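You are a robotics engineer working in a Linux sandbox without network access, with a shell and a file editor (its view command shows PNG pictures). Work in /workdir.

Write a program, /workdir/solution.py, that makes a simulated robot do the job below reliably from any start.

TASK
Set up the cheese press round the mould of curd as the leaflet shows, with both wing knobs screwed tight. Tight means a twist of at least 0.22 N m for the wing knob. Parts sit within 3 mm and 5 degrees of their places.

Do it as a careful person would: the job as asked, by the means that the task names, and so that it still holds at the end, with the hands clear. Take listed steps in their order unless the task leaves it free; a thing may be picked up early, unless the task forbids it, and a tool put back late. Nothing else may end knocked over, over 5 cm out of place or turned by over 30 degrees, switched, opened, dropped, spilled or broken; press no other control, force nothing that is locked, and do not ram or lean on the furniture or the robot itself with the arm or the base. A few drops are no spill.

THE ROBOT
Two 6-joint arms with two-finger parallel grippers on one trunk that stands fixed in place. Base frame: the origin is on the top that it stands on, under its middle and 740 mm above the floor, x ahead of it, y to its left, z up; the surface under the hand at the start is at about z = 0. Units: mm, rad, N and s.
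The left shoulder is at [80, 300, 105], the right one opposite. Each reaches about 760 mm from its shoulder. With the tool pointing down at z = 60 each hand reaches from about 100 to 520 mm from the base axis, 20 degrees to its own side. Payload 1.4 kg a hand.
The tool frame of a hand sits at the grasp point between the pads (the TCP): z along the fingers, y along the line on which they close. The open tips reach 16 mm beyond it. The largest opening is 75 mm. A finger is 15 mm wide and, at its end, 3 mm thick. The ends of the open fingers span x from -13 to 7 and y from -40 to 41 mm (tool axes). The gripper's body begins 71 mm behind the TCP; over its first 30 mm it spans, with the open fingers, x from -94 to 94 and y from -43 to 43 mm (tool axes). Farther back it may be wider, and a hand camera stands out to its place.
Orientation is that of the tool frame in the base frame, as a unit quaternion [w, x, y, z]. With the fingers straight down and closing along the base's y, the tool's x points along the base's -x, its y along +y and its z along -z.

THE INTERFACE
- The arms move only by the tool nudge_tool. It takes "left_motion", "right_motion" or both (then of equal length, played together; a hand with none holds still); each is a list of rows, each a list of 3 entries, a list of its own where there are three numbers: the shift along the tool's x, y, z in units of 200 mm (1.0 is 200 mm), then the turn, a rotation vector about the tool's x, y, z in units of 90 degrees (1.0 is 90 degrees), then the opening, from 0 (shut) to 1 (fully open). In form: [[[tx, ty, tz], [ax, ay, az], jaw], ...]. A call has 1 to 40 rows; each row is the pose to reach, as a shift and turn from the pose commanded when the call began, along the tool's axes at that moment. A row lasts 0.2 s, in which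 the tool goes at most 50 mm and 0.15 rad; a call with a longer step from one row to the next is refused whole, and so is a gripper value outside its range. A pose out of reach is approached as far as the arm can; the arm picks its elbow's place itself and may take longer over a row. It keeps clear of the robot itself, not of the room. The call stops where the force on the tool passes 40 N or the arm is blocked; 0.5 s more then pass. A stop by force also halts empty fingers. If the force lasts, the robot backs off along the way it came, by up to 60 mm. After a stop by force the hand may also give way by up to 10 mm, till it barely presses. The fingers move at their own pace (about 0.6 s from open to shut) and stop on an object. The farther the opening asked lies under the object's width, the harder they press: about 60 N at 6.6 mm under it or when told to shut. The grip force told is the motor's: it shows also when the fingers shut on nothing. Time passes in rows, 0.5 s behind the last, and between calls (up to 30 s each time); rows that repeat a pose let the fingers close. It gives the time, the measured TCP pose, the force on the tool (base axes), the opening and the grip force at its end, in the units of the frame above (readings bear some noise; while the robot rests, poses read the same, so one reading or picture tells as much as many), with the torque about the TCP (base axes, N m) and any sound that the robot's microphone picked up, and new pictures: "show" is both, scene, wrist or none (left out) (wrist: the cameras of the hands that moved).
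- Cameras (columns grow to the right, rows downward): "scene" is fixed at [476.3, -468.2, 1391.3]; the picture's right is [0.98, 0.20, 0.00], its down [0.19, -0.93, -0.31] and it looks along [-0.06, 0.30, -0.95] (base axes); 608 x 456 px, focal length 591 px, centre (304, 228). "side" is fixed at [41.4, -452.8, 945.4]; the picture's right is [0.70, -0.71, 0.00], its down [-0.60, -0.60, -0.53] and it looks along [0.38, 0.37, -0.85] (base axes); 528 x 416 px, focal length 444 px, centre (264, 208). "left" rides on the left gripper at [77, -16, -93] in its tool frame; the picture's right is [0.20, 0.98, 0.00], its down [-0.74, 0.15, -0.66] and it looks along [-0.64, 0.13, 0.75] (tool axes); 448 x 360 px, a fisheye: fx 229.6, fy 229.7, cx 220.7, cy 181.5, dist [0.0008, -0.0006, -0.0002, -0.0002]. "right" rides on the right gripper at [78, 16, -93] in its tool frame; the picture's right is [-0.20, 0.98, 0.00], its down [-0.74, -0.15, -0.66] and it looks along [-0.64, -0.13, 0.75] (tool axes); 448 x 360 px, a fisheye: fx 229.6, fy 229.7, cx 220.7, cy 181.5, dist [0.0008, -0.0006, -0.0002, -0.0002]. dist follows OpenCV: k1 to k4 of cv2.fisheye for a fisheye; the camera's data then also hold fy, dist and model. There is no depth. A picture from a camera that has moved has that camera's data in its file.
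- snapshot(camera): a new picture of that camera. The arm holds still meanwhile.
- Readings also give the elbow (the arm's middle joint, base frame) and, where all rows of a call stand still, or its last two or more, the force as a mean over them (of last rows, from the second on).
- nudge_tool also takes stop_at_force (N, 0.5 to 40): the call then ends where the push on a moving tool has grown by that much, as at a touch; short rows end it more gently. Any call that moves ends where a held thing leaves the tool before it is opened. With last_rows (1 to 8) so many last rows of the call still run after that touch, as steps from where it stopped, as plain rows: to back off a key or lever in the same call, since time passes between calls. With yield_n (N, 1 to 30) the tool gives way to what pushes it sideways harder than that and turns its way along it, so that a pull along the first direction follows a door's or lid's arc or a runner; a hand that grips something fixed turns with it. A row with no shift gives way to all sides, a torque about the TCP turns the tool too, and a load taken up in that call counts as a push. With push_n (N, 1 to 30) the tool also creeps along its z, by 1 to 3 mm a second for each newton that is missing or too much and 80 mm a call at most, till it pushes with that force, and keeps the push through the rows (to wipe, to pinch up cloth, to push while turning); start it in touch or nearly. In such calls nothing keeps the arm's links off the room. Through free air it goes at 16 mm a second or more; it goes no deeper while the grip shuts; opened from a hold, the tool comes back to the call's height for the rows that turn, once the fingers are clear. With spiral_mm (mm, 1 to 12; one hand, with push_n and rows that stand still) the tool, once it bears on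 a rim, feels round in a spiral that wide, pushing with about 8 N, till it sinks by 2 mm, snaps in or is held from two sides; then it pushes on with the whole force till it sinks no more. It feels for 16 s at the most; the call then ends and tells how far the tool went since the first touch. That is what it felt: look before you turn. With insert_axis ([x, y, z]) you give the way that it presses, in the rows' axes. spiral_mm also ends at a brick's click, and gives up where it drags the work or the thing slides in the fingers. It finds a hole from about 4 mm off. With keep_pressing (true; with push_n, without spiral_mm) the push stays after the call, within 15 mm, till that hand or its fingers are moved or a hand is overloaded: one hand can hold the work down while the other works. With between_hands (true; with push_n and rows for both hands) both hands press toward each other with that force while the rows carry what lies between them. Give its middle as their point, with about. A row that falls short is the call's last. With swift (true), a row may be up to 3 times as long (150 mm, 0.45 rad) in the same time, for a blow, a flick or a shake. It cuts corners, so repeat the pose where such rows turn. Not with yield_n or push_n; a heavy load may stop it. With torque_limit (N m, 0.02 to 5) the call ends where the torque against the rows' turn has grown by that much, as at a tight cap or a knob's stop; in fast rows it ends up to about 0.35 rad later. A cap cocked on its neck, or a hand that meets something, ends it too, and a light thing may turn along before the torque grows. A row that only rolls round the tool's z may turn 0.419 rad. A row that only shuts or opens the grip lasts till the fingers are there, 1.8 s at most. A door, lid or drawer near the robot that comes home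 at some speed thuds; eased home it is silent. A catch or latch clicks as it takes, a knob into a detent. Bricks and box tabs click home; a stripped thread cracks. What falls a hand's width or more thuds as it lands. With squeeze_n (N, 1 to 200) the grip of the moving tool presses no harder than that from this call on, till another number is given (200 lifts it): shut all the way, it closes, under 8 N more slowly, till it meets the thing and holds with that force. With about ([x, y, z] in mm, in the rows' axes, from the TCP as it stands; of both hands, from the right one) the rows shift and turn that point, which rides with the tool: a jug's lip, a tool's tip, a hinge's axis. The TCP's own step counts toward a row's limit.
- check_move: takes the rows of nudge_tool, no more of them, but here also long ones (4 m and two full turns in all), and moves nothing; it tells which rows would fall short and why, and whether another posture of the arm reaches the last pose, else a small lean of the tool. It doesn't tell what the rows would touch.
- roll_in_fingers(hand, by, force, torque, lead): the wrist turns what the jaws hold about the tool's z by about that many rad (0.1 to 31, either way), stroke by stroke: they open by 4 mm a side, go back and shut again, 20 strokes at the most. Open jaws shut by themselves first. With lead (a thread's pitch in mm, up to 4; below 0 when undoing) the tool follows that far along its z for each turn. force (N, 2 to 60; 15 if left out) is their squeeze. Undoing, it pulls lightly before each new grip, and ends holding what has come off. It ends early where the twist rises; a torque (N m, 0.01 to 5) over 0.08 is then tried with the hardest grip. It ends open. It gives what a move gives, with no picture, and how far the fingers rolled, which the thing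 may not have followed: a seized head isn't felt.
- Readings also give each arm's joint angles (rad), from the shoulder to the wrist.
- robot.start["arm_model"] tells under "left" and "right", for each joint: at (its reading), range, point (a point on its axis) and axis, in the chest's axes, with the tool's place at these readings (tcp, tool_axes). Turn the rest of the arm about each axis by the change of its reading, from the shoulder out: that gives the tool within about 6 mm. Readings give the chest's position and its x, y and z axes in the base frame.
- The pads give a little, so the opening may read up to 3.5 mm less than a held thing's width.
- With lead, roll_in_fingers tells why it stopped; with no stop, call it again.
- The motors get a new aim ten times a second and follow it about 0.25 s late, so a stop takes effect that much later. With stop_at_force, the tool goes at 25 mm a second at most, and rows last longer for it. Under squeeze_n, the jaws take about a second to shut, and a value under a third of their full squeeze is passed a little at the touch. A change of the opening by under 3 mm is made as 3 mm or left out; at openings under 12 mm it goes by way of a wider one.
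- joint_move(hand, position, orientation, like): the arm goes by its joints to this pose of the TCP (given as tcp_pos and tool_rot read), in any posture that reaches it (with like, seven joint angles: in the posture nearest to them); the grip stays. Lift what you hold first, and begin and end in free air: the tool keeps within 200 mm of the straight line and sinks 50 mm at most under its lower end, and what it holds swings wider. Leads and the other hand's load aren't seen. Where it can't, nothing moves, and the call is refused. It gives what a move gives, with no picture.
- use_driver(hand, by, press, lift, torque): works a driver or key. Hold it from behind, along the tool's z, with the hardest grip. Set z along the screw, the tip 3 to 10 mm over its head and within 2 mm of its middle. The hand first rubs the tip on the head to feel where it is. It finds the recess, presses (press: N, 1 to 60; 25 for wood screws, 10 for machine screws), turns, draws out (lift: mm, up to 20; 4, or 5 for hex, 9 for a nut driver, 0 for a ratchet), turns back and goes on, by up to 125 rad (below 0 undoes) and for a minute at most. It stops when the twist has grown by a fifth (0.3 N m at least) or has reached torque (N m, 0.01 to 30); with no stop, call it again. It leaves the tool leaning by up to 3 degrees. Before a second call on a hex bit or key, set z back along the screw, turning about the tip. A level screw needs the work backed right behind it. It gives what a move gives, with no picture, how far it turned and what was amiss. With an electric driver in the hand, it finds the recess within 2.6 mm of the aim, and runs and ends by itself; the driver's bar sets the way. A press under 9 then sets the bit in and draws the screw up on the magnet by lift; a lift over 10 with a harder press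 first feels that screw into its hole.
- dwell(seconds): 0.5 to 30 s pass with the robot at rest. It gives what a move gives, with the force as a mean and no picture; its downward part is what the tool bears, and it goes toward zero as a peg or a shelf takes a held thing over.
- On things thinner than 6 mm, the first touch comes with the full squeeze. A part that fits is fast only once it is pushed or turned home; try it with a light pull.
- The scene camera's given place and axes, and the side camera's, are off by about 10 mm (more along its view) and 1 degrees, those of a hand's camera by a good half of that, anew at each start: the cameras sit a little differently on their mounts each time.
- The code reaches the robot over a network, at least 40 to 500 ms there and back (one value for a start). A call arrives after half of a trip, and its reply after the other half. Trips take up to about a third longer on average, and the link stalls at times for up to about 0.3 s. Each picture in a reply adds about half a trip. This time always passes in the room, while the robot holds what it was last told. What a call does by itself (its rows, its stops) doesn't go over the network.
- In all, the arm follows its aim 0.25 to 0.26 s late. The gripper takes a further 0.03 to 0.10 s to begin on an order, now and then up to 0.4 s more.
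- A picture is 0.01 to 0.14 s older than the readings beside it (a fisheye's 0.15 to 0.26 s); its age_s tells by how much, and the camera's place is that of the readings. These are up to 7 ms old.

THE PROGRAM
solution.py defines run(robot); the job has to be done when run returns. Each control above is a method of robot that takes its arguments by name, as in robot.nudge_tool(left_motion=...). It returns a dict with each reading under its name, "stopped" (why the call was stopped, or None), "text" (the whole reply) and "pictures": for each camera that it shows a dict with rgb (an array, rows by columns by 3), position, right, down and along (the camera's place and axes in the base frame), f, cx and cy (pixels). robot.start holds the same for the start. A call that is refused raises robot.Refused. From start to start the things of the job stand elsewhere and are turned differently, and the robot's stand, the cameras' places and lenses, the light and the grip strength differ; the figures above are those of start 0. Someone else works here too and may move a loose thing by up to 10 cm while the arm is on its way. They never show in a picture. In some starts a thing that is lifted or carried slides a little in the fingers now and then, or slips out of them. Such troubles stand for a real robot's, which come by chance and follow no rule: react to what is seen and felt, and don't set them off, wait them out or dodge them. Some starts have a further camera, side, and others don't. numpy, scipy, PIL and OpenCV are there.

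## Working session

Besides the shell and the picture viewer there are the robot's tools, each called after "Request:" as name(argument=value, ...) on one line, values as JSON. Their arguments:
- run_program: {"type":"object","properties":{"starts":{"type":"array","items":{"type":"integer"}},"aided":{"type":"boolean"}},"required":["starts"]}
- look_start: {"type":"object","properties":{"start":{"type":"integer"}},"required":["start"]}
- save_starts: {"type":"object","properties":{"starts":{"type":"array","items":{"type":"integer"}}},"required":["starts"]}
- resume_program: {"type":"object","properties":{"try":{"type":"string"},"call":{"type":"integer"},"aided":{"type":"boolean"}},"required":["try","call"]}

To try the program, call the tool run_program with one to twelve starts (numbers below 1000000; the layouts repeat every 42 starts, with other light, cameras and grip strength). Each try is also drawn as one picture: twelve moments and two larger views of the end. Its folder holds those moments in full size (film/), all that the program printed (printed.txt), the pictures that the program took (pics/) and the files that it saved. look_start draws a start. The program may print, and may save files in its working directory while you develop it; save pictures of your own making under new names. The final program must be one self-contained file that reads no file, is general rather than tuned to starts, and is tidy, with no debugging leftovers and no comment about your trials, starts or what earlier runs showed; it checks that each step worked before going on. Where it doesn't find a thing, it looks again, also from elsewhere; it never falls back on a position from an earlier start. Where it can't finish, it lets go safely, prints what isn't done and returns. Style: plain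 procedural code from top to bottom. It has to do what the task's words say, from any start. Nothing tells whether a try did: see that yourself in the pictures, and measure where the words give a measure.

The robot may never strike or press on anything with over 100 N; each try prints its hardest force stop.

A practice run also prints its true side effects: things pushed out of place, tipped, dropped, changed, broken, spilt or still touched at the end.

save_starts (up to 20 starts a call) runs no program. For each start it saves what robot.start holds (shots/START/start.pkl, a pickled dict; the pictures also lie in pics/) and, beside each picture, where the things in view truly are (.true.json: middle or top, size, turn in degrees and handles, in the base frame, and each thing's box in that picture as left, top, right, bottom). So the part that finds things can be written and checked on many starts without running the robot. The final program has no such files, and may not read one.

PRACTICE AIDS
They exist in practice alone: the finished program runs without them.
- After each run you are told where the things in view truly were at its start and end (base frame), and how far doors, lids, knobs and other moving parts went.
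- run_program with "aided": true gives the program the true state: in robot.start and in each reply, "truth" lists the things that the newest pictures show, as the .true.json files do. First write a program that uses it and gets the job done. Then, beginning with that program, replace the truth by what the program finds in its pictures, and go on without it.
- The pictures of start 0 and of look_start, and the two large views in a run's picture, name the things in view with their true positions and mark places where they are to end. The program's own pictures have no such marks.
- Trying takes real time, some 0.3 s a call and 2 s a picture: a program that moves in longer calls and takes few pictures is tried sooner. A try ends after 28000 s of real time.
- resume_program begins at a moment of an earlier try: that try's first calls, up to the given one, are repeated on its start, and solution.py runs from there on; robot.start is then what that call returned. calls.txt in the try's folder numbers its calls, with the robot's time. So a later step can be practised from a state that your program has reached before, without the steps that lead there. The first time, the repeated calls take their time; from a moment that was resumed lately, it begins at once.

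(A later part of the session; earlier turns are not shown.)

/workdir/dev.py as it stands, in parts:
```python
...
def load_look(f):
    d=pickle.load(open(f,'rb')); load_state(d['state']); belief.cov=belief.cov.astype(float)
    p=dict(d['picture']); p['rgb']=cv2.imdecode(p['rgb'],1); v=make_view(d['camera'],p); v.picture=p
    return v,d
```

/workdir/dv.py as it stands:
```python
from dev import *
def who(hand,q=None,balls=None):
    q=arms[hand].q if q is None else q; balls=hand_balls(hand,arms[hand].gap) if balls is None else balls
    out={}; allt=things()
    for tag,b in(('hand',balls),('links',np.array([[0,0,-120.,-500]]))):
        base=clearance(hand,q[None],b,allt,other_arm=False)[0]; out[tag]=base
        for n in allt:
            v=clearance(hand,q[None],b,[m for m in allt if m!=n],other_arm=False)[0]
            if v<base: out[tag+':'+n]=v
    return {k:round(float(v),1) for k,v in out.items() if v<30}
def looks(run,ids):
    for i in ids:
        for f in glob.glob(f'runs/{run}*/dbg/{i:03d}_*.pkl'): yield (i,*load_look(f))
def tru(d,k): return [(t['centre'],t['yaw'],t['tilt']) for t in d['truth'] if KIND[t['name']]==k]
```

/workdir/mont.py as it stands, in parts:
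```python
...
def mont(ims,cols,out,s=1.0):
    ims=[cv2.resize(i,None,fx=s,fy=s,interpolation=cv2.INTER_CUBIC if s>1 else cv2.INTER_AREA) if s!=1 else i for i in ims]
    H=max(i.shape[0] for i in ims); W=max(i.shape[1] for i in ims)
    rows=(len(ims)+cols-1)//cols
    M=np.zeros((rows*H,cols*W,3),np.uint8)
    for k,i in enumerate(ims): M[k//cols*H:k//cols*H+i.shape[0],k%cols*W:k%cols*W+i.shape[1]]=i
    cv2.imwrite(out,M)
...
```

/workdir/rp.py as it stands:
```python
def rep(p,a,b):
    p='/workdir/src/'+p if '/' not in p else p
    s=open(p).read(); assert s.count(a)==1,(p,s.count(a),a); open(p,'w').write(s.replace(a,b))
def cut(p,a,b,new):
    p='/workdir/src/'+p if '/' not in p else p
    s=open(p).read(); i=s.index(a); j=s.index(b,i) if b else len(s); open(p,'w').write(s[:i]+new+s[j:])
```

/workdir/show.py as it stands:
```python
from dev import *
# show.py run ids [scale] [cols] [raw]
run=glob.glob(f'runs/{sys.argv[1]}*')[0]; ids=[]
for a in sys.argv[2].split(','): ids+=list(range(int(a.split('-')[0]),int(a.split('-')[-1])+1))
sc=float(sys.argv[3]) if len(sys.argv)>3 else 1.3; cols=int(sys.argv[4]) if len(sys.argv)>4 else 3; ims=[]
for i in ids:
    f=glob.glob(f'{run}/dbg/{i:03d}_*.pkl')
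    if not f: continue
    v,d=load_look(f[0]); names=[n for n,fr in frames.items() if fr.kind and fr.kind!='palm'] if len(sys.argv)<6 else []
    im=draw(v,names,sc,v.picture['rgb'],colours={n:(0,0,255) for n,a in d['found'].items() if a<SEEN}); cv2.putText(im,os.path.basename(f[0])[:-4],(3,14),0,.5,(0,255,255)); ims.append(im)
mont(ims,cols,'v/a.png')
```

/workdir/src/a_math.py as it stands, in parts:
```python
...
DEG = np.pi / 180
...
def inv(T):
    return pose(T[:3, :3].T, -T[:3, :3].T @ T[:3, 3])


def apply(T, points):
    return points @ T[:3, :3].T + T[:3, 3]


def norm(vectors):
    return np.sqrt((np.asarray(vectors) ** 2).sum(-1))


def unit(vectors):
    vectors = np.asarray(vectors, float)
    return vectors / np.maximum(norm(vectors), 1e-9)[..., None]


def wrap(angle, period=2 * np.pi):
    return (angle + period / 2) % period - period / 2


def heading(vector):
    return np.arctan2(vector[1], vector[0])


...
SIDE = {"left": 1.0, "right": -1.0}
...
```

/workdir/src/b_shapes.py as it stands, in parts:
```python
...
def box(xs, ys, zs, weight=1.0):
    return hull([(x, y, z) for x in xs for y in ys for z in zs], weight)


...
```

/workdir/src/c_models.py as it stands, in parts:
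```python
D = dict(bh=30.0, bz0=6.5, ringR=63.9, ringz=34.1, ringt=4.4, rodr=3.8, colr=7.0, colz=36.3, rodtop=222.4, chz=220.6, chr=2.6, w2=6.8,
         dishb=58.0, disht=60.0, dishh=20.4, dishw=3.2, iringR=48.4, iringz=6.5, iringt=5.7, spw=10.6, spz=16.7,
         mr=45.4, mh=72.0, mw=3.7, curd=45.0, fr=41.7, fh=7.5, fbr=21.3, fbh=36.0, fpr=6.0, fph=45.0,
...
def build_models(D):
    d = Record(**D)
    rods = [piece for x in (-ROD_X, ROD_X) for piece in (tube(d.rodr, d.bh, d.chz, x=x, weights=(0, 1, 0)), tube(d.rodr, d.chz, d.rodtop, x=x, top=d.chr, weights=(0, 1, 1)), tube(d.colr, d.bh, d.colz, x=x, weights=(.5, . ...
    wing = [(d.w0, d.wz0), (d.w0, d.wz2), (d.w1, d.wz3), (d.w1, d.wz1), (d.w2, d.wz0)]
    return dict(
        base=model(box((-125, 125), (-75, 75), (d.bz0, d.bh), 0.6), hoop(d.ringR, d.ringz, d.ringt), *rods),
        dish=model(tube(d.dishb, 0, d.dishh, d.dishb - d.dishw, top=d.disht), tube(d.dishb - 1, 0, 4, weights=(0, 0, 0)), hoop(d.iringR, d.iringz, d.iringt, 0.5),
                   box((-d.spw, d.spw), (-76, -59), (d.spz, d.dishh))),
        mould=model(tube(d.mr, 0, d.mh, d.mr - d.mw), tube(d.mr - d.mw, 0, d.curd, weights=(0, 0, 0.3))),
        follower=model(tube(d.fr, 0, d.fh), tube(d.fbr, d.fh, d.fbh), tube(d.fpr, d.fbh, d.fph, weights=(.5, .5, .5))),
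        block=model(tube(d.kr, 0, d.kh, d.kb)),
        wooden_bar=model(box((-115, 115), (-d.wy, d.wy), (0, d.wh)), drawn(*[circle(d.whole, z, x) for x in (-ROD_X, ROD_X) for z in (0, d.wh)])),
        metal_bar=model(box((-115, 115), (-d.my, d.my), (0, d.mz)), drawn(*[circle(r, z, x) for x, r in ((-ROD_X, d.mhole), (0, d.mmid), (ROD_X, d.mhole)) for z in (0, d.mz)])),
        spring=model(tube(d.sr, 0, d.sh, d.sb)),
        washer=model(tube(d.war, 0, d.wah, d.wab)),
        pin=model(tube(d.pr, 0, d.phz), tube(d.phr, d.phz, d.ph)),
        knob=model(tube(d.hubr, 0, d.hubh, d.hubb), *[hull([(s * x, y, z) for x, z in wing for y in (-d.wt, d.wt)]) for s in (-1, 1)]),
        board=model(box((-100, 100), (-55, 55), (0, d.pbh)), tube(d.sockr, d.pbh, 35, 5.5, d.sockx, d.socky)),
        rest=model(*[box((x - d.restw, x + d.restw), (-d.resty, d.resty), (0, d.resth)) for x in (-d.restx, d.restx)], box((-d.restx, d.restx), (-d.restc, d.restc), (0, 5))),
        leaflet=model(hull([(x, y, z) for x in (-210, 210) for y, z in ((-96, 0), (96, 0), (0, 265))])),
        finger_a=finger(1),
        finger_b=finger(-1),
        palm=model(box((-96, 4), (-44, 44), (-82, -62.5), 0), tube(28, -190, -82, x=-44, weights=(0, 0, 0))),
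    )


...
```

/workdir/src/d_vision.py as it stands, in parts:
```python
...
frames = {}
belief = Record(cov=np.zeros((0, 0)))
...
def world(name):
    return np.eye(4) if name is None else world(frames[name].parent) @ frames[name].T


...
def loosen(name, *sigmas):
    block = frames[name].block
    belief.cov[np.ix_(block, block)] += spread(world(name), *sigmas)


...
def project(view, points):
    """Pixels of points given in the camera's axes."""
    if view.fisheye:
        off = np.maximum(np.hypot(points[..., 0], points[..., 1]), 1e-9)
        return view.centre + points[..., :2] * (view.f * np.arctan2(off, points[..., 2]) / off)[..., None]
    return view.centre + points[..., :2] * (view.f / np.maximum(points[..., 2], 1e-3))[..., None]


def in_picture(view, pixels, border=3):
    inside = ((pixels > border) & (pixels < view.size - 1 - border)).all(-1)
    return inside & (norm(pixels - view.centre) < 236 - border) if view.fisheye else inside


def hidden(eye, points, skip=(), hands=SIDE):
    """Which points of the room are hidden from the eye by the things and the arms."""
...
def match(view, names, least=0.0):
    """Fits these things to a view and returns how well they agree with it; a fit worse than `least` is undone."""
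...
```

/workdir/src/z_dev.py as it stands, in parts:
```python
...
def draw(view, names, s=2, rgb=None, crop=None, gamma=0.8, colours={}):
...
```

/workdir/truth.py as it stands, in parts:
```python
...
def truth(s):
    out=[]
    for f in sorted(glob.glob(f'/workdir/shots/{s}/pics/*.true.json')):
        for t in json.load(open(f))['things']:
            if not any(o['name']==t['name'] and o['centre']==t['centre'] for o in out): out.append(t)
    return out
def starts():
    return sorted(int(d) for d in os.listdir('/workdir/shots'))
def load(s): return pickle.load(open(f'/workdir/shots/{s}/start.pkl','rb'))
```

View /workdir/v/a.png

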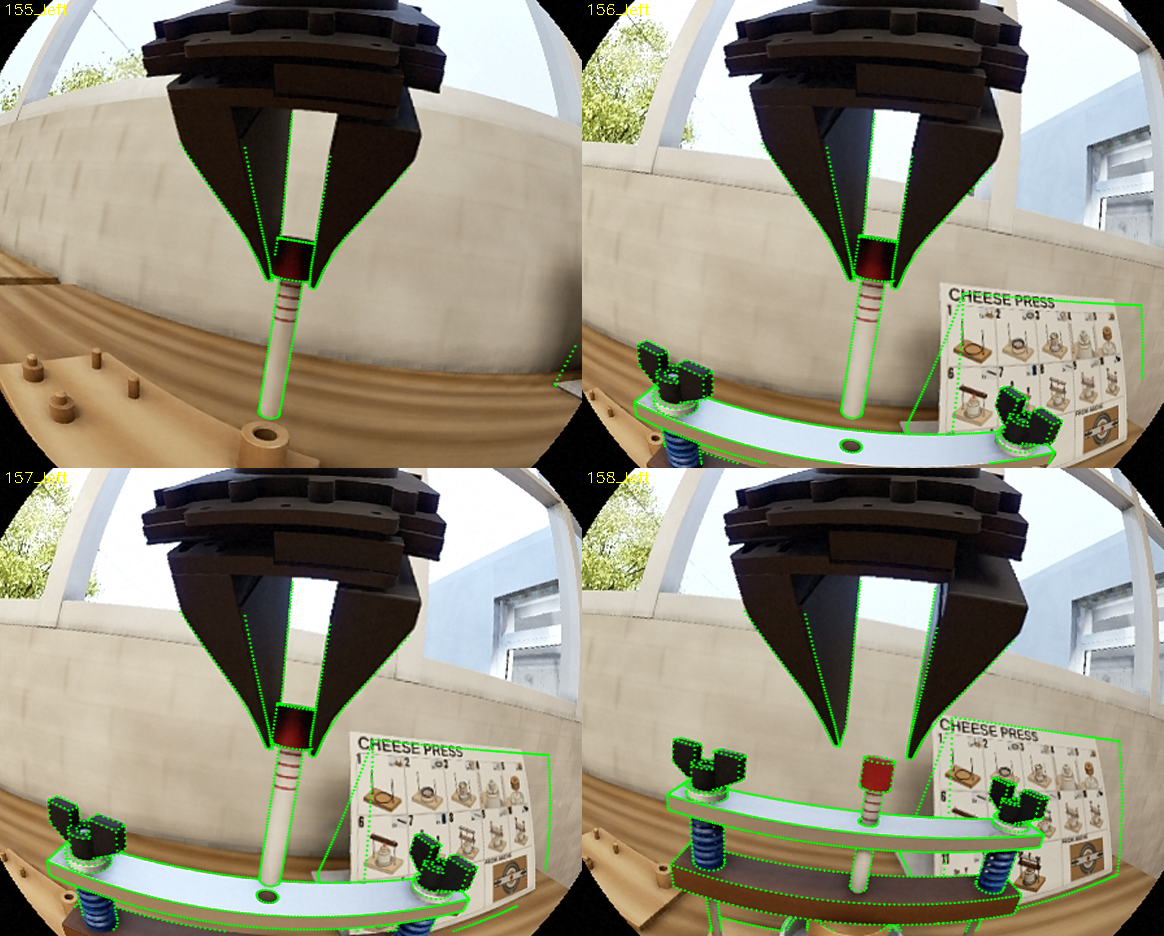

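```bash
cd /workdir && python3 show.py 038_start19 3-8 1.0 3 && cp v/a.png v/b.png && python3 show.py 038_start34 18-23 1.0 3 && python3 -c "
import cv2,numpy as np
a=cv2.imread('v/a.png');b=cv2.imread('v/b.png');cv2.imwrite('v/a.png',np.vstack([b,a]))"
```

```text
(no output)
```

View /workdir/v/a.png

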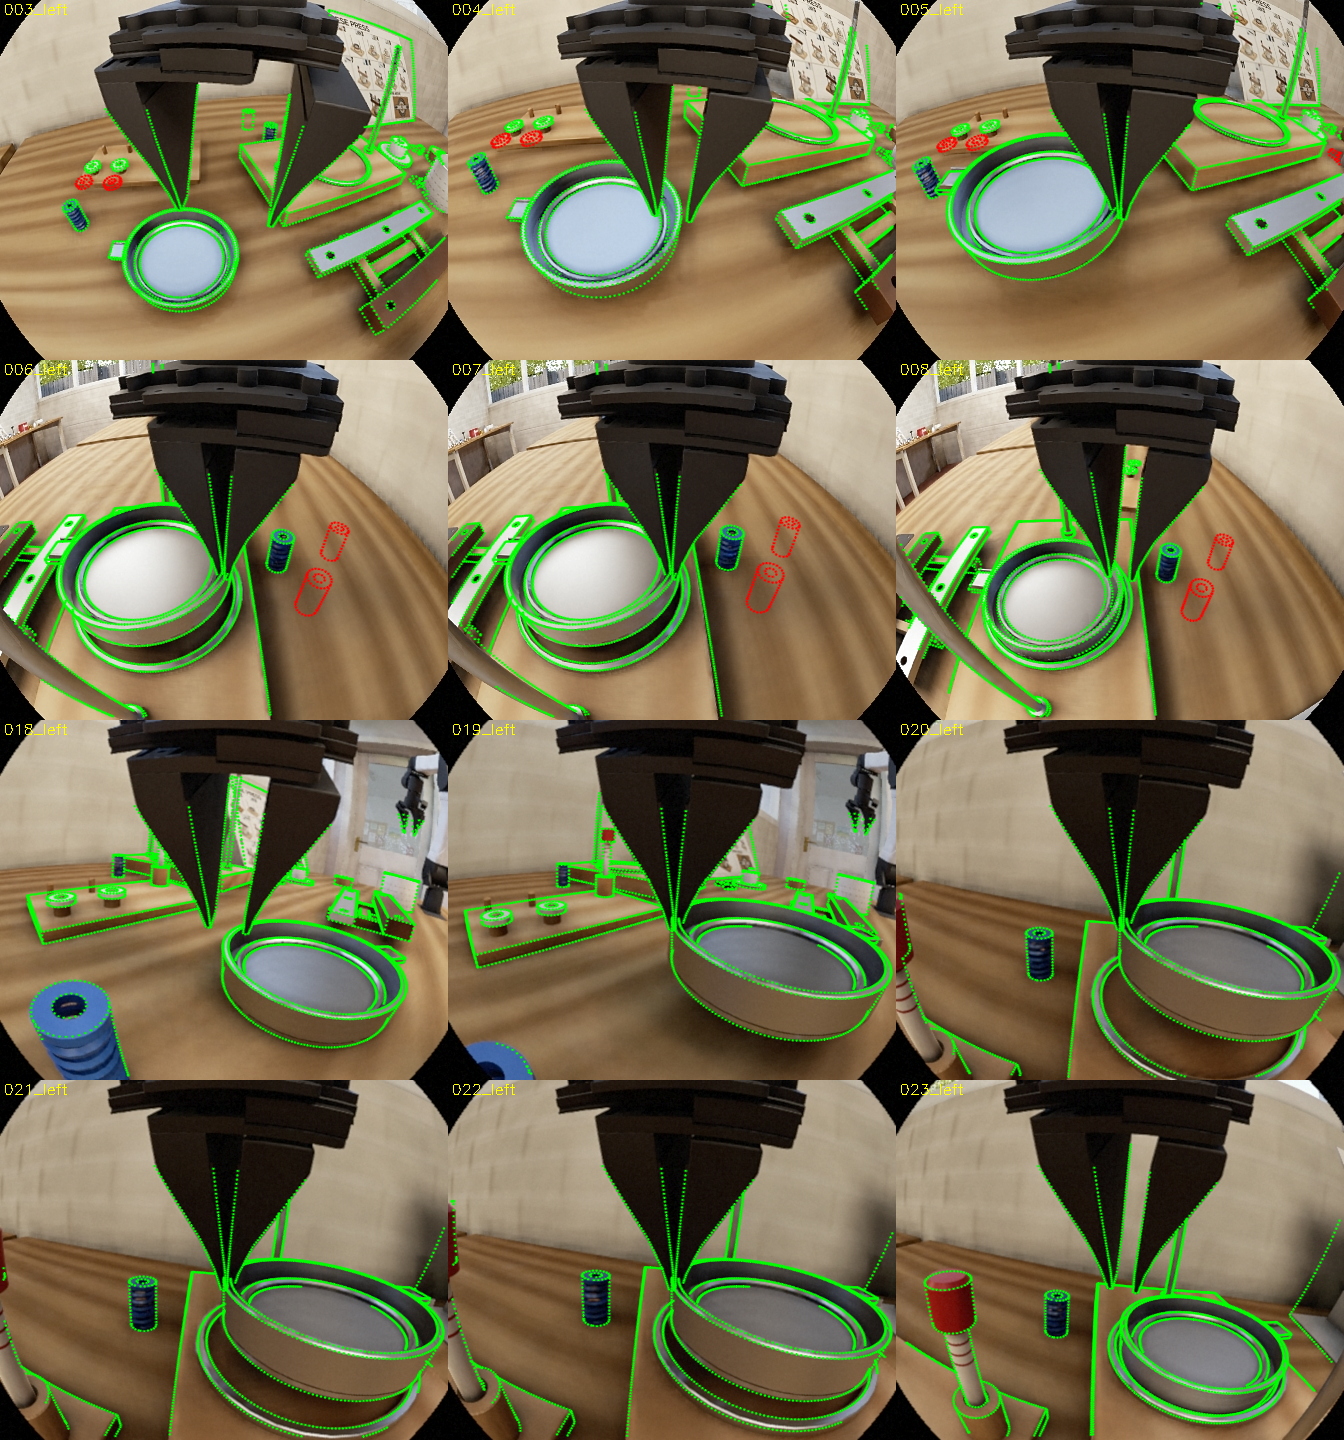

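```bash
cd /workdir && cat > t18.py <<'EOF'
from dv import *
for run,ids in (('038_start19',range(1,12)),('038_start34',range(15,28)),('038_start38',range(12,24)),('038_start3/',range(9,20))):
    run=run.rstrip('/')
    out=[]
    for i in ids:
        for f in glob.glob(f'runs/{run}/dbg/{i:03d}_*.pkl'):
            v,d=load_look(f)
            t=tru(d,'dish')
            if t and 'dish' in d['found']:
                b=frames['dish'].block
                out.append(f"{i}:{wrap(heading(world('dish')[:3,0])/DEG-t[0][1],360):.1f}({np.sqrt(belief.cov[b[5],b[5]])/DEG:.1f}{'h' if frames['dish'].parent in SIDE else ''},{t[0][1]:.0f})")
    print(run,*out)
ims=[]
for run,i in (('038_start19',3),('038_start19',4),('038_start19',8),('038_start34',17),('038_start34',18),('038_start34',23),('038_start38',14),('038_start38',19)):
    v,d=load_look(glob.glob(f'runs/{run}/dbg/{i:03d}_*.pkl')[0])
    c=project(v,apply(inv(world(v.camera))@world('dish'),np.array([0,-66,18.])))
    ims.append(draw(v,['dish'],6,v.picture['rgb'],(c,26)))
    ims.append(draw(v,[],6,v.picture['rgb'],(c,26)))
mont(ims,4,'v/a.png')
EOF
OMP_NUM_THREADS=1 python3 t18.py
```

```text
038_start19 1:-2.4(0.7,167) 3:-1.7(0.6,167) 4:-1.7(0.4,167) 5:3.3(0.4h,162) 6:3.9(0.5h,-94) 7:3.1(0.4h,-93) 8:2.4(0.6,-93) 9:2.4(0.5,-93)
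038_start34 15:2.0(0.6,-45) 16:1.8(0.5,-45) 17:1.3(0.7,-46) 18:1.1(0.5,-46) 19:4.1(0.6h,-49) 20:3.7(0.6h,10) 21:3.8(0.5h,10) 22:4.1(0.4h,10) 23:2.8(0.7,10) 27:1.9(0.3,10)
038_start38 12:-1.9(0.4,-132) 13:-1.1(0.6,-132) 14:-1.4(0.4,-132) 15:-1.4(0.6h,-133) 16:-2.3(0.8h,-174) 17:-1.9(0.6h,-174) 18:-2.0(0.6h,-173) 19:-2.9(0.8,-173) 20:-2.8(0.5,-173) 21:-2.7(0.5,-173) 22:-2.7(0.5,-173) 23:-2.3(0.3,-173)
038_start3 11:-0.5(0.7,-93) 12:-0.2(0.4,-93) 13:-0.3(0.4h,-93) 14:-0.4(0.4h,-152) 15:-0.1(0.3h,-153) 16:-1.1(0.5,-153) 17:-1.0(0.5,-153) 18:-1.0(0.5,-153) 19:-1.0(0.5,-153)
```

View /workdir/v/a.png

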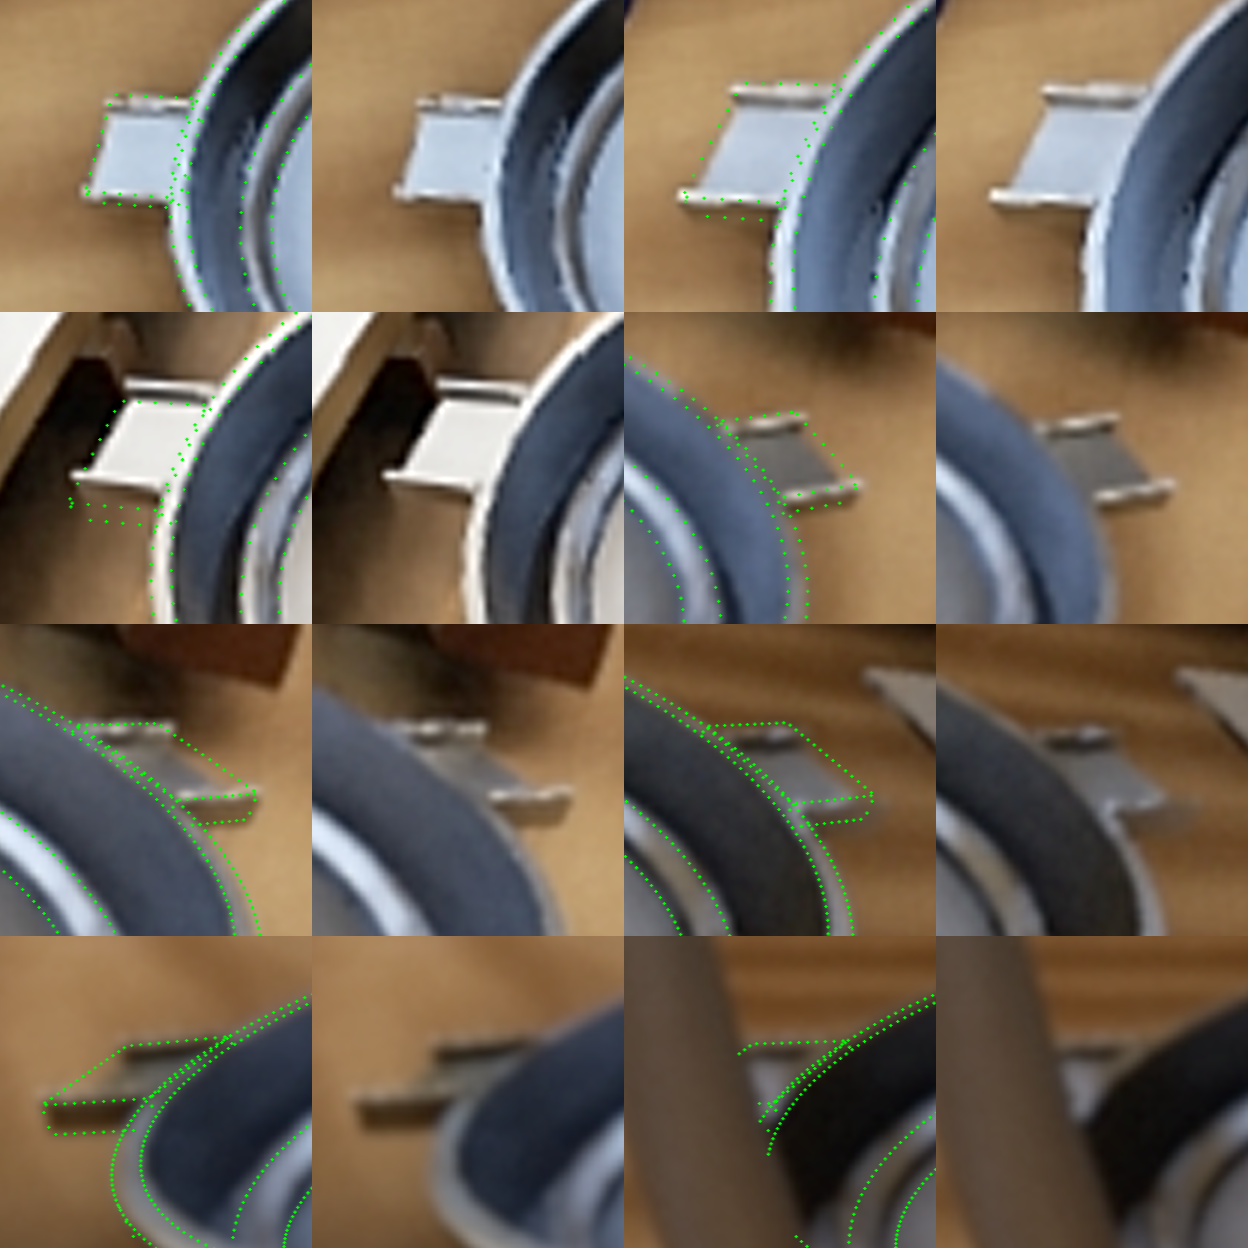

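```bash
cd /workdir && cat fit5.py; cat setd.py; ls runs | tr '\n' ' '; du -sh runs; df -h /workdir | tail -1
```

```text
from dev import *
from fit3 import epts,derivs
# GN fit of part dims from saved looks: per picture a free camera and thing poses with priors from the truth
def gather(pats,step=1):
    F=[]
    for f in sum([sorted(glob.glob(f'runs/{p}*/dbg/*_[lr]*.pkl')) for p in pats],[])[::step]:
        v,d=load_look(f); names=[n for n,a in d['found'].items() if a>0.3]; pri={}
        for n in names:
            k=frames[n].kind; T=world(n); c=apply(T,MODELS[k].middle)
            ts=[t for t in d['truth'] if KIND[t['name']]==k and norm(np.array(t['centre'])-c)<12]
            if ts and ts[0]['tilt']==0 and n in things() and T[2,2]>0.99:
                P=truth_pose(ts[0]); dy=wrap(heading(P[:3,0])-heading(T[:3,0]),np.pi); R=rz(heading(T[:3,0])+(0 if k in ROUND else dy))
                pri[n]=(pose(R,P[:3,3]),np.array([.35,.35,.05 if P[2,3]==0 else .35,.002,.002,1e-4 if k in ROUND else .006]))
            else: pri[n]=(T,np.array([3,3,3,.05,.05,.05]))
        if len(names)>1 and (not os.environ.get('ONLY') or any(os.environ['ONLY'] in n and norm(world(n)[:3,3]-world(v.camera)[:3,3])<200 for n in names)): F.append(dict(f=f,C=world(v.camera),T={n:world(n) for n in names},pri=pri,run=f.split('/')[1],cam=v.camera))
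    return F
def fit(F,keys,reaches,prior=3.0):
    nk=len(keys); N=nk+3; D0=dict(D); I=np.zeros(3)
    for reach in reaches:
        M,dv=derivs(D,keys); MODELS.update(M); H=np.zeros((N,N)); g=np.zeros(N); back=[]; tot=[]
        for f in F:
            v,d=load_look(f['f']); v.f*=1+I[0]*.01; v.centre=v.centre+I[1:]; C=f['C']; h=v.camera.split()[0]
            frames[h].T=C@inv(frames[v.camera].T)
            for n in things()+[n for n in f['T'] if n not in things()]:
                if n in f['T']: frames[n].T=inv(world(frames[n].parent))@f['T'][n]
            m=N+6+6*len(f['T']); Hp=np.zeros((m,m)); gp=np.zeros(m); Hp[N:N+6,N:N+6]+=np.diag([.01]*3+[100]*3)
            for i,(n,T) in enumerate(f['T'].items()):
                o=N+6+6*i; P0,sg=f['pri'][n]; e=inv(T)@P0; Hp[o:o+6,o:o+6]+=np.diag(1/sg**2); gp[o:o+6]+=np.r_[e[:3,3],rotvec(e[:3,:3])]/sg**2
                kind=frames[n].kind; A=inv(C)@T; eye=inv(A)[:3,3]; E=M[kind].edges
                st=max(1,int(round(1.5/(EDGE_STEP*v.f/max(norm(M[kind].middle-eye),40))))); idx=np.arange(0,len(E),st)
                P=epts(E[idx],eye); keep=in_picture(v,project(v,apply(A,P)))
                if keep.sum()<6: continue
                keep[keep]=~hidden(C[:3,3],apply(T,P[keep])); idx=idx[keep]; P=P[keep]
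                if len(idx)<6: continue
                loc=apply(A,P); px=project(v,loc); sl=np.stack([(project(v,loc+0.01*a)-px)/0.01 for a in np.eye(3)],-1)
                tg=np.einsum('nij,nj->ni',sl,E[idx,3:6]@A[:3,:3].T); nr=unit(tg)[:,::-1]*[1,-1]; ns=np.einsum('ni,nij->nj',nr,sl)
                off,fo=nearest_edges(v,px,nr,reach); w=E[idx,7]*fo/(1+(off/reach)**2)**2; w/=0.6**2*(1+w.sum()/100)
                J=np.zeros((len(idx),m)); J[:,N:N+3]=-ns; J[:,N+3:N+6]=-np.cross(loc,ns); no=ns@A[:3,:3]; J[:,o:o+3]=no; J[:,o+3:o+6]=np.cross(P,no)
                for j,E2,e in dv[kind]: J[:,j]=((epts(E2[idx],eye)-P)*no).sum(1)/e
                J[:,nk]=((px-v.centre)*nr).sum(1)*.01; J[:,nk+1:nk+3]=nr
                Hp+=(J.T*w)@J; gp+=(J.T*w)@off; tot.append((kind,np.average(fo*np.exp(-.5*(off/.9)**2),weights=E[idx,7])))
            Hi=np.linalg.inv(Hp[N:,N:]); H+=Hp[:N,:N]-Hp[:N,N:]@Hi@Hp[N:,:N]; g+=gp[:N]-Hp[:N,N:]@Hi@gp[N:]; back.append((Hi,Hp[N:,:N],gp[N:]))
        H[:nk,:nk]+=np.eye(nk)/prior**2; g[:nk]-=np.array([D[k]-D0[k] for k in keys])/prior**2; H[nk:,nk:]+=np.eye(3); g[nk:]-=I
        Cv=np.linalg.inv(H); x=Cv@g
        for k,d in zip(keys,x): D[k]+=d
        I+=x[nk:]
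        for f,(Hi,B,gp) in zip(F,back):
            d=(Hi@(gp-B@x)).reshape(-1,6); f['C']=f['C']@pose(rot(d[0,3:]),d[0,:3])
            for n,e in zip(f['T'],d[1:]): f['T'][n]=f['T'][n]@pose(rot(e[3:]),e[:3])
    MODELS.update(build_models(D))
    print(' '.join(f"{k}={D0[k]:.1f}>{D[k]:.2f}({np.sqrt(Cv[j,j]):.2f})" for j,k in enumerate(keys) if Cv[j,j]<4))
    print({k:round(np.mean([t[1] for t in tot if t[0]==k]),2) for k in sorted({t[0] for t in tot})},I)
def view_fit(f,names,sc=3,r=None):
    v,d=load_look(f['f']); frames[v.camera.split()[0]].T=f['C']@inv(frames[v.camera].T)
    for n in things()+[n for n in f['T'] if n not in things()]:
        if n in f['T']: frames[n].T=inv(world(frames[n].parent))@f['T'][n]
    return v
if __name__=='__main__':
    F=gather(sys.argv[1].split(','),int(sys.argv[2])); print(len(F))
    keys=sys.argv[3].split(',') if len(sys.argv)>3 else [k for k in D if k not in('bh',)]
    fit(F,keys,[2,2,1.5,1.5,1,1,.8,.8]); pickle.dump((F,D),open('fit5.pkl','wb'))
import re,sys
def setd(new):
    p='/workdir/src/c_models.py'; s=open(p).read(); a=s.index('D = dict('); b=s.index('ROD_X =')
    blk=s[a:b]
    for k,v in new.items():
        blk,n=re.subn(rf'\b{k}=[-0-9.]+',f'{k}={round(float(v),1)}',blk); assert n==1,k
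    open(p,'w').write(s[:a]+blk+s[b:])
if __name__=='__main__': setd({a.split('=')[0]:float(a.split('=')[1]) for a in sys.argv[1:]})
004_start4 005_start0 006_start4 007_start4 008_start4 009_start0 009_start1 009_start2 009_start4 009_start5 009_start6 010_start2 010_start4 011_start4 012_start2 012_start4 012_start5 013_start28 013_start5 014_start28 014_start5 014_start6 015_start12 015_start28 016_start28 017_start28 018_start10 018_start28 018_start4 019_start4 020_start4 021_start4 022_start4 023_start4 024_start4 025_start4 026_start4 027_start4 028_start4 029_start4 030_start1 030_start10 030_start28 030_start38 031_start1 032_start1 033_start4 034_start4 035_start4 036_start4 037_start4 038_start1 038_start19 038_start3 038_start34 038_start38 039_start19 040_start19 041_start19 042_start19 1.3G	runs
/dev/vda        252G  2.8G   79G   4% /
```

```bash
cd /workdir && cat > /tmp/e.py <<'EOF'
import sys; sys.path.insert(0,'/workdir')
from rp import *
rep('c_models.py','spw=10.6, spz=16.7,','spw=11.0, spz=14.0, spf=15.5, spt=20.0, spi=9.5, spl=76.0, spe=75.0,')
rep('c_models.py','box((-d.spw, d.spw), (-76, -59), (d.spz, d.dishh))),','box((-d.spi, d.spi), (-d.spe, -59), (d.spz, d.spf), 0.7), *[box((s * d.spi, s * d.spw), (-d.spl, -59), (d.spz, d.spt), 0.7) for s in (-1, 1)]),')
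EOF
python3 /tmp/e.py; time ONLY=dish OMP_NUM_THREADS=1 python3 fit5.py 038,030,018,014,013,012,015 1 spw,spz,spf,spt,spi,spl,spe,dishb,disht,dishh,dishw,iringR,iringz,iringt
```

```text
207
spw=11.0>10.03(0.03) spz=14.0>15.88(0.05) spf=15.5>17.00(0.05) spt=20.0>19.68(0.04) spi=9.5>9.96(0.02) spl=76.0>76.63(0.05) spe=75.0>76.46(0.04) dishb=58.0>58.91(0.03) disht=60.0>60.14(0.02) dishh=20.4>19.58(0.03) dishw=3.2>3.29(0.01) iringR=48.4>48.36(0.02) iringz=6.5>5.99(0.04) iringt=5.7>5.78(0.03)
{'base': np.float64(0.61), 'block': np.float64(0.62), 'board': np.float64(0.61), 'dish': np.float64(0.65), 'follower': np.float64(0.62), 'knob': np.float64(0.55), 'metal_bar': np.float64(0.8), 'mould': np.float64(0.7), 'pin': np.float64(0.66), 'rest': np.float64(0.65), 'spring': np.float64(0.74), 'washer': np.float64(0.54), 'wooden_bar': np.float64(0.78)} [0.16 0.84 0.29]
real	2m2.613s
user	1m56.584s
sys	0m4.838s
```

```bash
cd /workdir && python3 setd.py spw=10.4 spi=9.5 spz=15.9 spf=16.8 spt=19.7 spl=76.5 spe=76.5 dishh=19.8 dishb=58.7 iringz=6.1 && cat > t18.py <<'EOF'
from dv import *
ims=[];E=[]
for f in sorted(glob.glob('runs/03[08]*/dbg/0[0-3]*_[lr]*.pkl')+glob.glob('runs/01[458]*/dbg/0[01]*_[lr]*.pkl')):
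    v,d=load_look(f); t=tru(d,'dish')
    if not t or d['found'].get('dish',0)<0.3: continue
    eye=apply(inv(world('dish')),world(v.camera)[:3,3])-[0,-66,18]
    if norm(eye)>260 or hidden(world(v.camera)[:3,3],apply(world('dish'),np.array([[-8,-72,22.],[8,-72,22]]))).any(): continue
    c=project(v,apply(inv(world(v.camera))@world('dish'),np.array([0,-66,18.])))
    if not in_picture(v,c,10): continue
    e0=wrap(heading(world('dish')[:3,0])/DEG-t[0][1],360)
    loosen('dish',0.5,0.2,0,3*DEG); match(v,['dish'])
    e=wrap(heading(world('dish')[:3,0])/DEG-t[0][1],360)
    E.append((unit(eye)[0],unit(eye)[2],norm(eye),e0,e))
    if len(E)%5==0: ims.append(draw(v,['dish'],6,v.picture['rgb'],(c,26)))
E=np.array(E); E=E[E[:,0].argsort()]
for part in np.array_split(E,8): print(part.mean(0).round(2),part[:,3:].std(0).round(2),len(part))
mont(ims[:16],4,'v/a.png')
EOF
OMP_NUM_THREADS=1 python3 t18.py
```

```text
[ -0.67   0.52 175.52   0.55   0.62] [1.12 0.73] 24
[ -0.43   0.57 178.36   1.2    1.47] [2.63 1.72] 24
[  0.12   0.74 200.92   0.37  -0.2 ] [1.66 1.06] 24
[  0.5    0.71 156.28  -0.24  -0.33] [2.09 0.79] 24
[  0.58   0.61 130.94   1.4   -0.55] [3.5  0.83] 24
[  0.64   0.63 185.31   1.22  -0.32] [2.43 0.35] 24
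[  0.72   0.52 169.83   0.5   -0.65] [2.4  1.72] 24
[  0.76   0.58 175.08   2.11  -1.04] [3.21 1.11] 24
```

View /workdir/v/a.png

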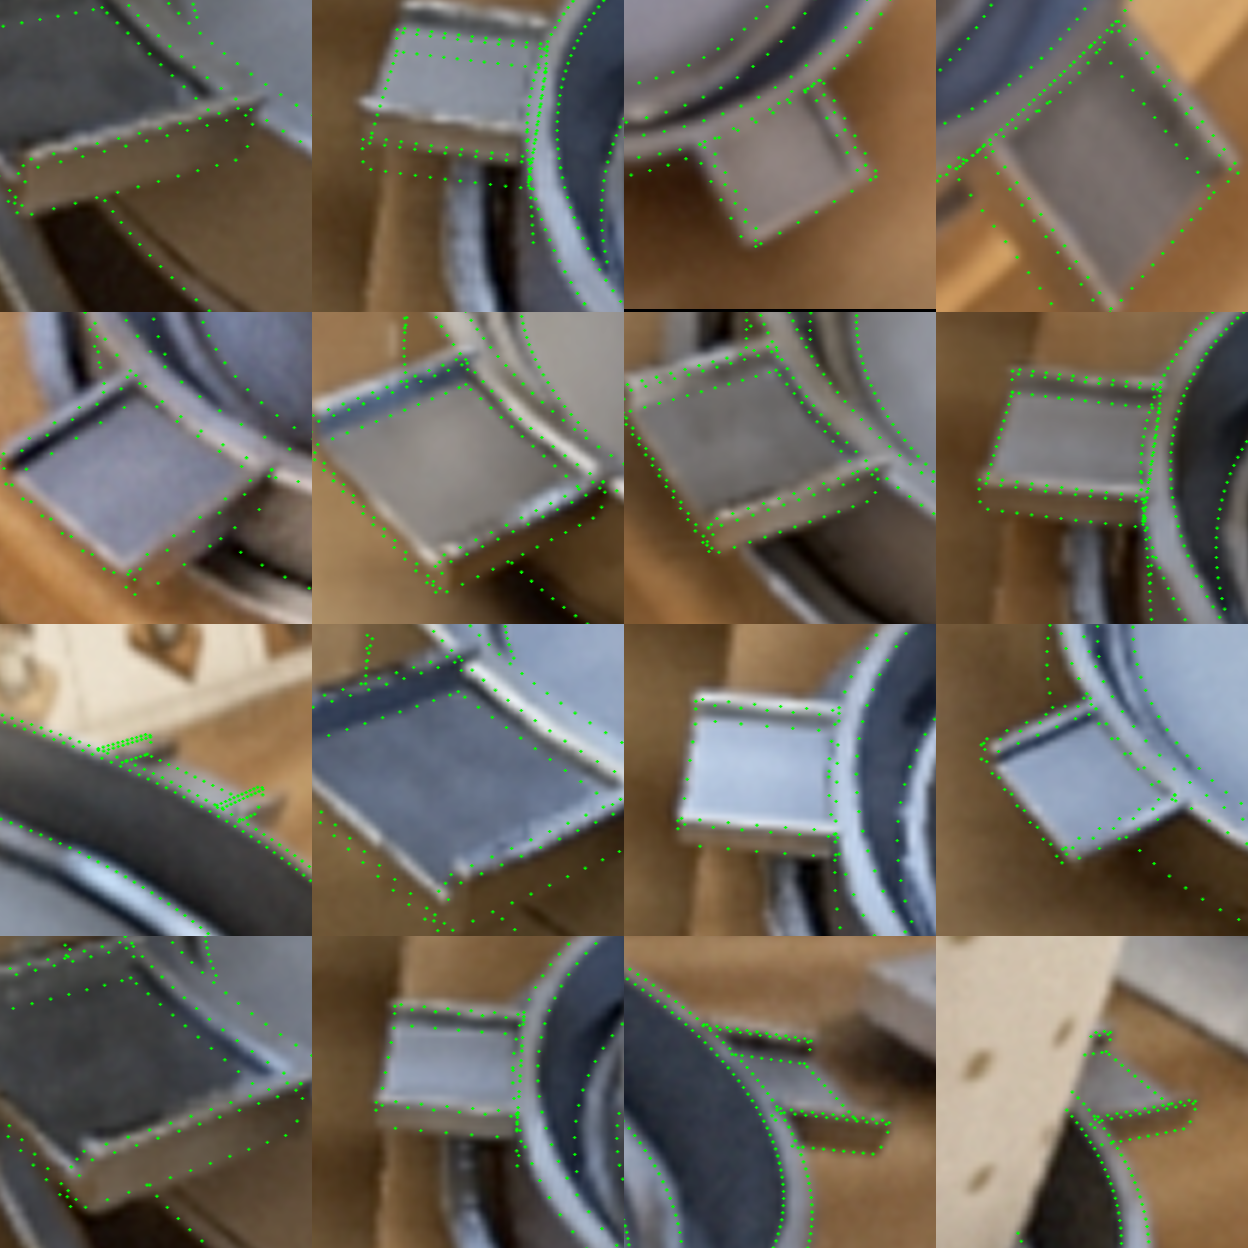

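```bash
cd /workdir && python3 setd.py spz=16.3 spf=17.2 spt=20.1 && cat truth.py mont.py && ls shots/5 shots/5/pics && python3 -c "
import cv2,numpy as np,pickle
ims=[pickle.load(open(f'shots/{s}/start.pkl','rb'))['pictures']['scene']['rgb'][...,::-1] for s in (5,16,28,33)]
cv2.imwrite('v/a.png',np.vstack([np.hstack(ims[:2]),np.hstack(ims[2:])]))"
```

```text
import json,glob,os,pickle
def truth(s):
    out=[]
    for f in sorted(glob.glob(f'/workdir/shots/{s}/pics/*.true.json')):
        for t in json.load(open(f))['things']:
            if not any(o['name']==t['name'] and o['centre']==t['centre'] for o in out): out.append(t)
    return out
def starts():
    return sorted(int(d) for d in os.listdir('/workdir/shots'))
def load(s): return pickle.load(open(f'/workdir/shots/{s}/start.pkl','rb'))
import sys,cv2,numpy as np,glob
def mont(ims,cols,out,s=1.0):
    ims=[cv2.resize(i,None,fx=s,fy=s,interpolation=cv2.INTER_CUBIC if s>1 else cv2.INTER_AREA) if s!=1 else i for i in ims]
    H=max(i.shape[0] for i in ims); W=max(i.shape[1] for i in ims)
    rows=(len(ims)+cols-1)//cols
    M=np.zeros((rows*H,cols*W,3),np.uint8)
    for k,i in enumerate(ims): M[k//cols*H:k//cols*H+i.shape[0],k%cols*W:k%cols*W+i.shape[1]]=i
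    cv2.imwrite(out,M)
if __name__=='__main__':
    # mont.py out cols scale files...
    ims=[]
    for f in sys.argv[4:]:
        i=cv2.imread(f)
        if 'left' in f or 'right' in f: i=i[::-1,::-1].copy()
        cv2.putText(i,f.split('/')[-1][:-4],(2,12),0,0.4,(0,255,255),1); ims.append(i)
    mont(ims,int(sys.argv[2]),sys.argv[1],float(sys.argv[3]))
shots/5:
pics
start.pkl

shots/5/pics:
000_left.json
000_left.png
000_left.true.json
000_right.json
000_right.png
000_right.true.json
000_scene.json
000_scene.png
000_scene.true.json
000_side.json
000_side.png
000_side.true.json
```

View /workdir/v/a.png

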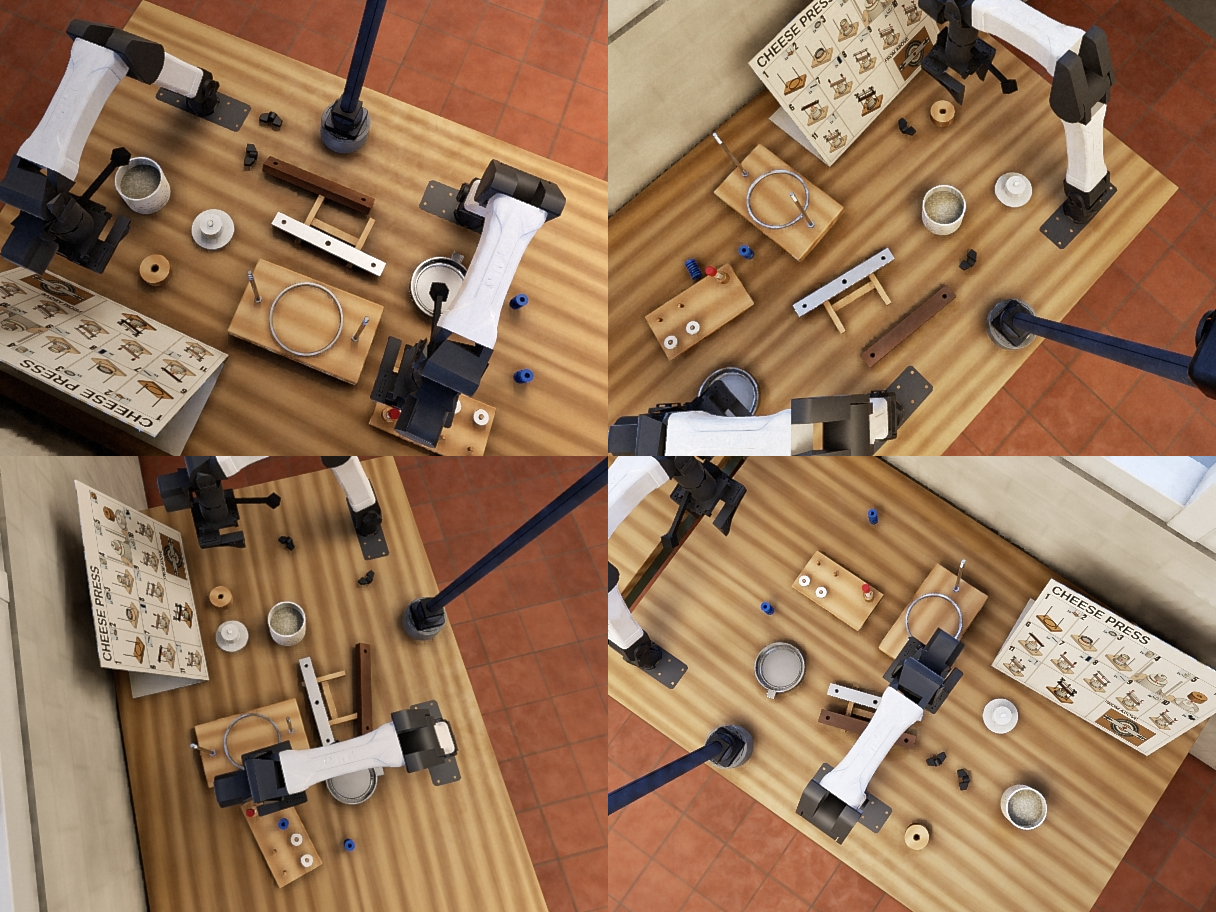

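```bash
cd /workdir && python3 - <<'EOF'
import truth,numpy as np
for s in truth.starts():
    T=truth.truth(s); r=truth.load(s)
    L=[t for t in T if t['name']=='leaflet']; B=[t for t in T if t['name']=='peg board']
    print(s,len(T),list(r['pictures']).count('side'),np.round(r['left_tcp_pos']).astype(int),np.round(r['right_tcp_pos']).astype(int),[(np.array(t['centre']).astype(int).tolist(),t['yaw']) for t in L+B], [(t['name'][:8],t['tilt'],t['foot_top_z'][0]) for t in T if t['name'][:3] in('woo','met') and (t['tilt'] or t['foot_top_z'][0]<10)])
print(L)
EOF
```

```text
0 16 1 [398 292 114] [ 398 -293  121] [([662, -279, 133], -86.0), ([412, 329, 18], -82.0)] [('wooden p', 0, 0.0)]
1 16 1 [215 516 128] [ 398 -294  121] [([626, -243, 133], -91.0), ([450, 410, 18], -90.0)] [('wooden p', 0, 0.0)]
2 16 1 [398 293 116] [ 399 -294  123] [([644, -411, 133], -89.0), ([429, 241, 18], -89.0)] []
3 16 1 [397 293 113] [ 399 -294  121] [([496, 185, 18], -83.0)] []
4 16 1 [204 517 114] [ 399 -294  122] [([638, -222, 133], -84.0), ([427, 429, 18], -90.0)] []
5 16 1 [396 293 113] [ 398 -293  121] [([606, -221, 133], -90.0), ([455, 364, 18], -87.0)] [('wooden p', 29, 0.0)]
6 16 1 [399 293 118] [ 399 -294  126] [([575, -197, 133], -99.0), ([441, 370, 18], -78.0)] [('wooden p', 0, 0.0)]
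7 16 1 [293 372 113] [ 399 -293  122] [([598, -156, 133], -93.0), ([413, 404, 18], -93.0)] []
8 16 1 [398 293 112] [ 398 -294  121] [([641, -260, 133], -98.0), ([441, 349, 18], -84.0)] []
9 16 1 [398 293 113] [ 399 -294  122] [([639, -251, 133], -90.0), ([464, 308, 18], -87.0)] [('wooden p', 0, 0.0)]
10 16 1 [206 518 124] [ 398 -295  122] [([667, -124, 133], -89.0), ([433, 488, 18], -91.0)] [('wooden p', 0, 0.0)]
11 16 1 [398 294 113] [ 398 -293  121] [([627, -318, 133], -87.0), ([442, 344, 18], -91.0)] [('wooden p', 0, 0.0)]
12 16 1 [398 294 113] [ 398 -294  121] [([471, 429, 18], -86.0)] []
13 16 1 [236 495 112] [ 398 -293  121] [([666, -190, 133], -93.0), ([543, 417, 18], -100.0)] []
14 16 1 [338 285 147] [ 397 -293  128] [([454, 417, 18], -86.0)] [('wooden p', 0, 0.0)]
15 16 1 [306 294 123] [ 399 -294  122] [([489, 411, 18], -80.0)] []
16 16 1 [214 512 113] [ 398 -294  122] [([643, -181, 133], -85.0), ([484, 431, 18], -100.0)] [('wooden p', 0, 0.0)]
17 16 1 [398 294 118] [ 397 -293  125] [([519, 336, 18], -69.0)] [('wooden p', 0, 0.0)]
19 16 1 [172 540 113] [ 399 -294  121] [([647, -91, 133], -87.0)] []
21 16 1 [306 294 122] [ 398 -294  126] [([627, -69, 133], -92.0)] []
22 16 1 [397 294 106] [ 398 -293  121] [([661, -366, 133], -93.0), ([536, 211, 18], -127.0)] [('wooden p', 28, 0.0)]
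23 16 1 [306 294 140] [ 399 -293  121] [([442, 422, 18], -91.0)] []
24 16 1 [307 294 143] [ 396 -294  126] [([420, 444, 18], -95.0)] [('wooden p', 0, 0.0)]
25 16 1 [399 298 106] [ 399 -294  122] [([521, 427, 18], -95.0)] [('wooden p', 0, 0.0)]
26 16 1 [398 294 114] [ 399 -293  122] [([607, -216, 133], -89.0), ([421, 362, 18], -93.0)] [('wooden p', 0, 0.0)]
27 16 1 [225 504 113] [ 399 -294  122] [([654, -172, 133], -93.0), ([453, 444, 18], -103.0)] []
28 16 1 [398 292 115] [ 398 -294  122] [([468, 417, 18], -76.0)] [('wooden p', 33, 0.0)]
29 16 1 [173 539 119] [ 396 -294  127] [([411, 534, 18], -81.0)] []
30 16 1 [398 293 113] [ 399 -294  121] [([664, -378, 133], -86.0), ([437, 255, 18], -111.0)] []
32 16 1 [312 295 124] [ 397 -293  122] [([495, 452, 18], -86.0)] [('wooden p', 28, 0.0)]
33 16 1 [398 293 137] [ 342 -286  153] [([450, 10, 18], -90.0)] []
34 16 1 [398 294 113] [ 399 -294  121] [([637, -281, 133], -92.0), ([452, 308, 18], -87.0)] []
35 16 1 [210 515 113] [ 398 -294  121] [([641, -187, 133], -90.0), ([475, 451, 18], -105.0)] [('wooden p', 33, 0.0)]
36 16 1 [398 294 113] [ 398 -294  121] [([607, -292, 133], -91.0), ([449, 313, 18], -94.0)] []
37 16 1 [397 294 113] [ 399 -293  121] [([615, -433, 133], -94.0), ([411, 232, 18], -94.0)] [('wooden p', 0, 0.0)]
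38 16 1 [398 293 113] [ 398 -294  121] [([627, -261, 133], -89.0), ([450, 310, 18], -90.0)] []
39 16 1 [215 510 139] [ 398 -293  121] [([633, -183, 133], -89.0), ([517, 416, 18], -104.0)] []
40 16 1 [394 294 116] [ 399 -293  122] [([421, 124, 18], -102.0)] [('wooden p', 5, 0.0)]
41 16 1 [306 294 132] [ 398 -294  121] [([395, 456, 18], -84.0)] []
42 16 1 [398 293 113] [ 398 -293  121] [([662, -279, 133], -86.0), ([412, 329, 18], -82.0)] [('wooden p', 0, 0.0)]
43 16 1 [215 516 128] [ 398 -294  121] [([626, -243, 133], -91.0), ([450, 410, 18], -90.0)] [('wooden p', 0, 0.0)]
44 16 1 [398 293 116] [ 399 -294  123] [([644, -411, 133], -89.0), ([429, 241, 18], -89.0)] []
60 16 1 [397 299 109] [ 398 -294  121] [([534, 365, 18], -97.0)] []
[]
```

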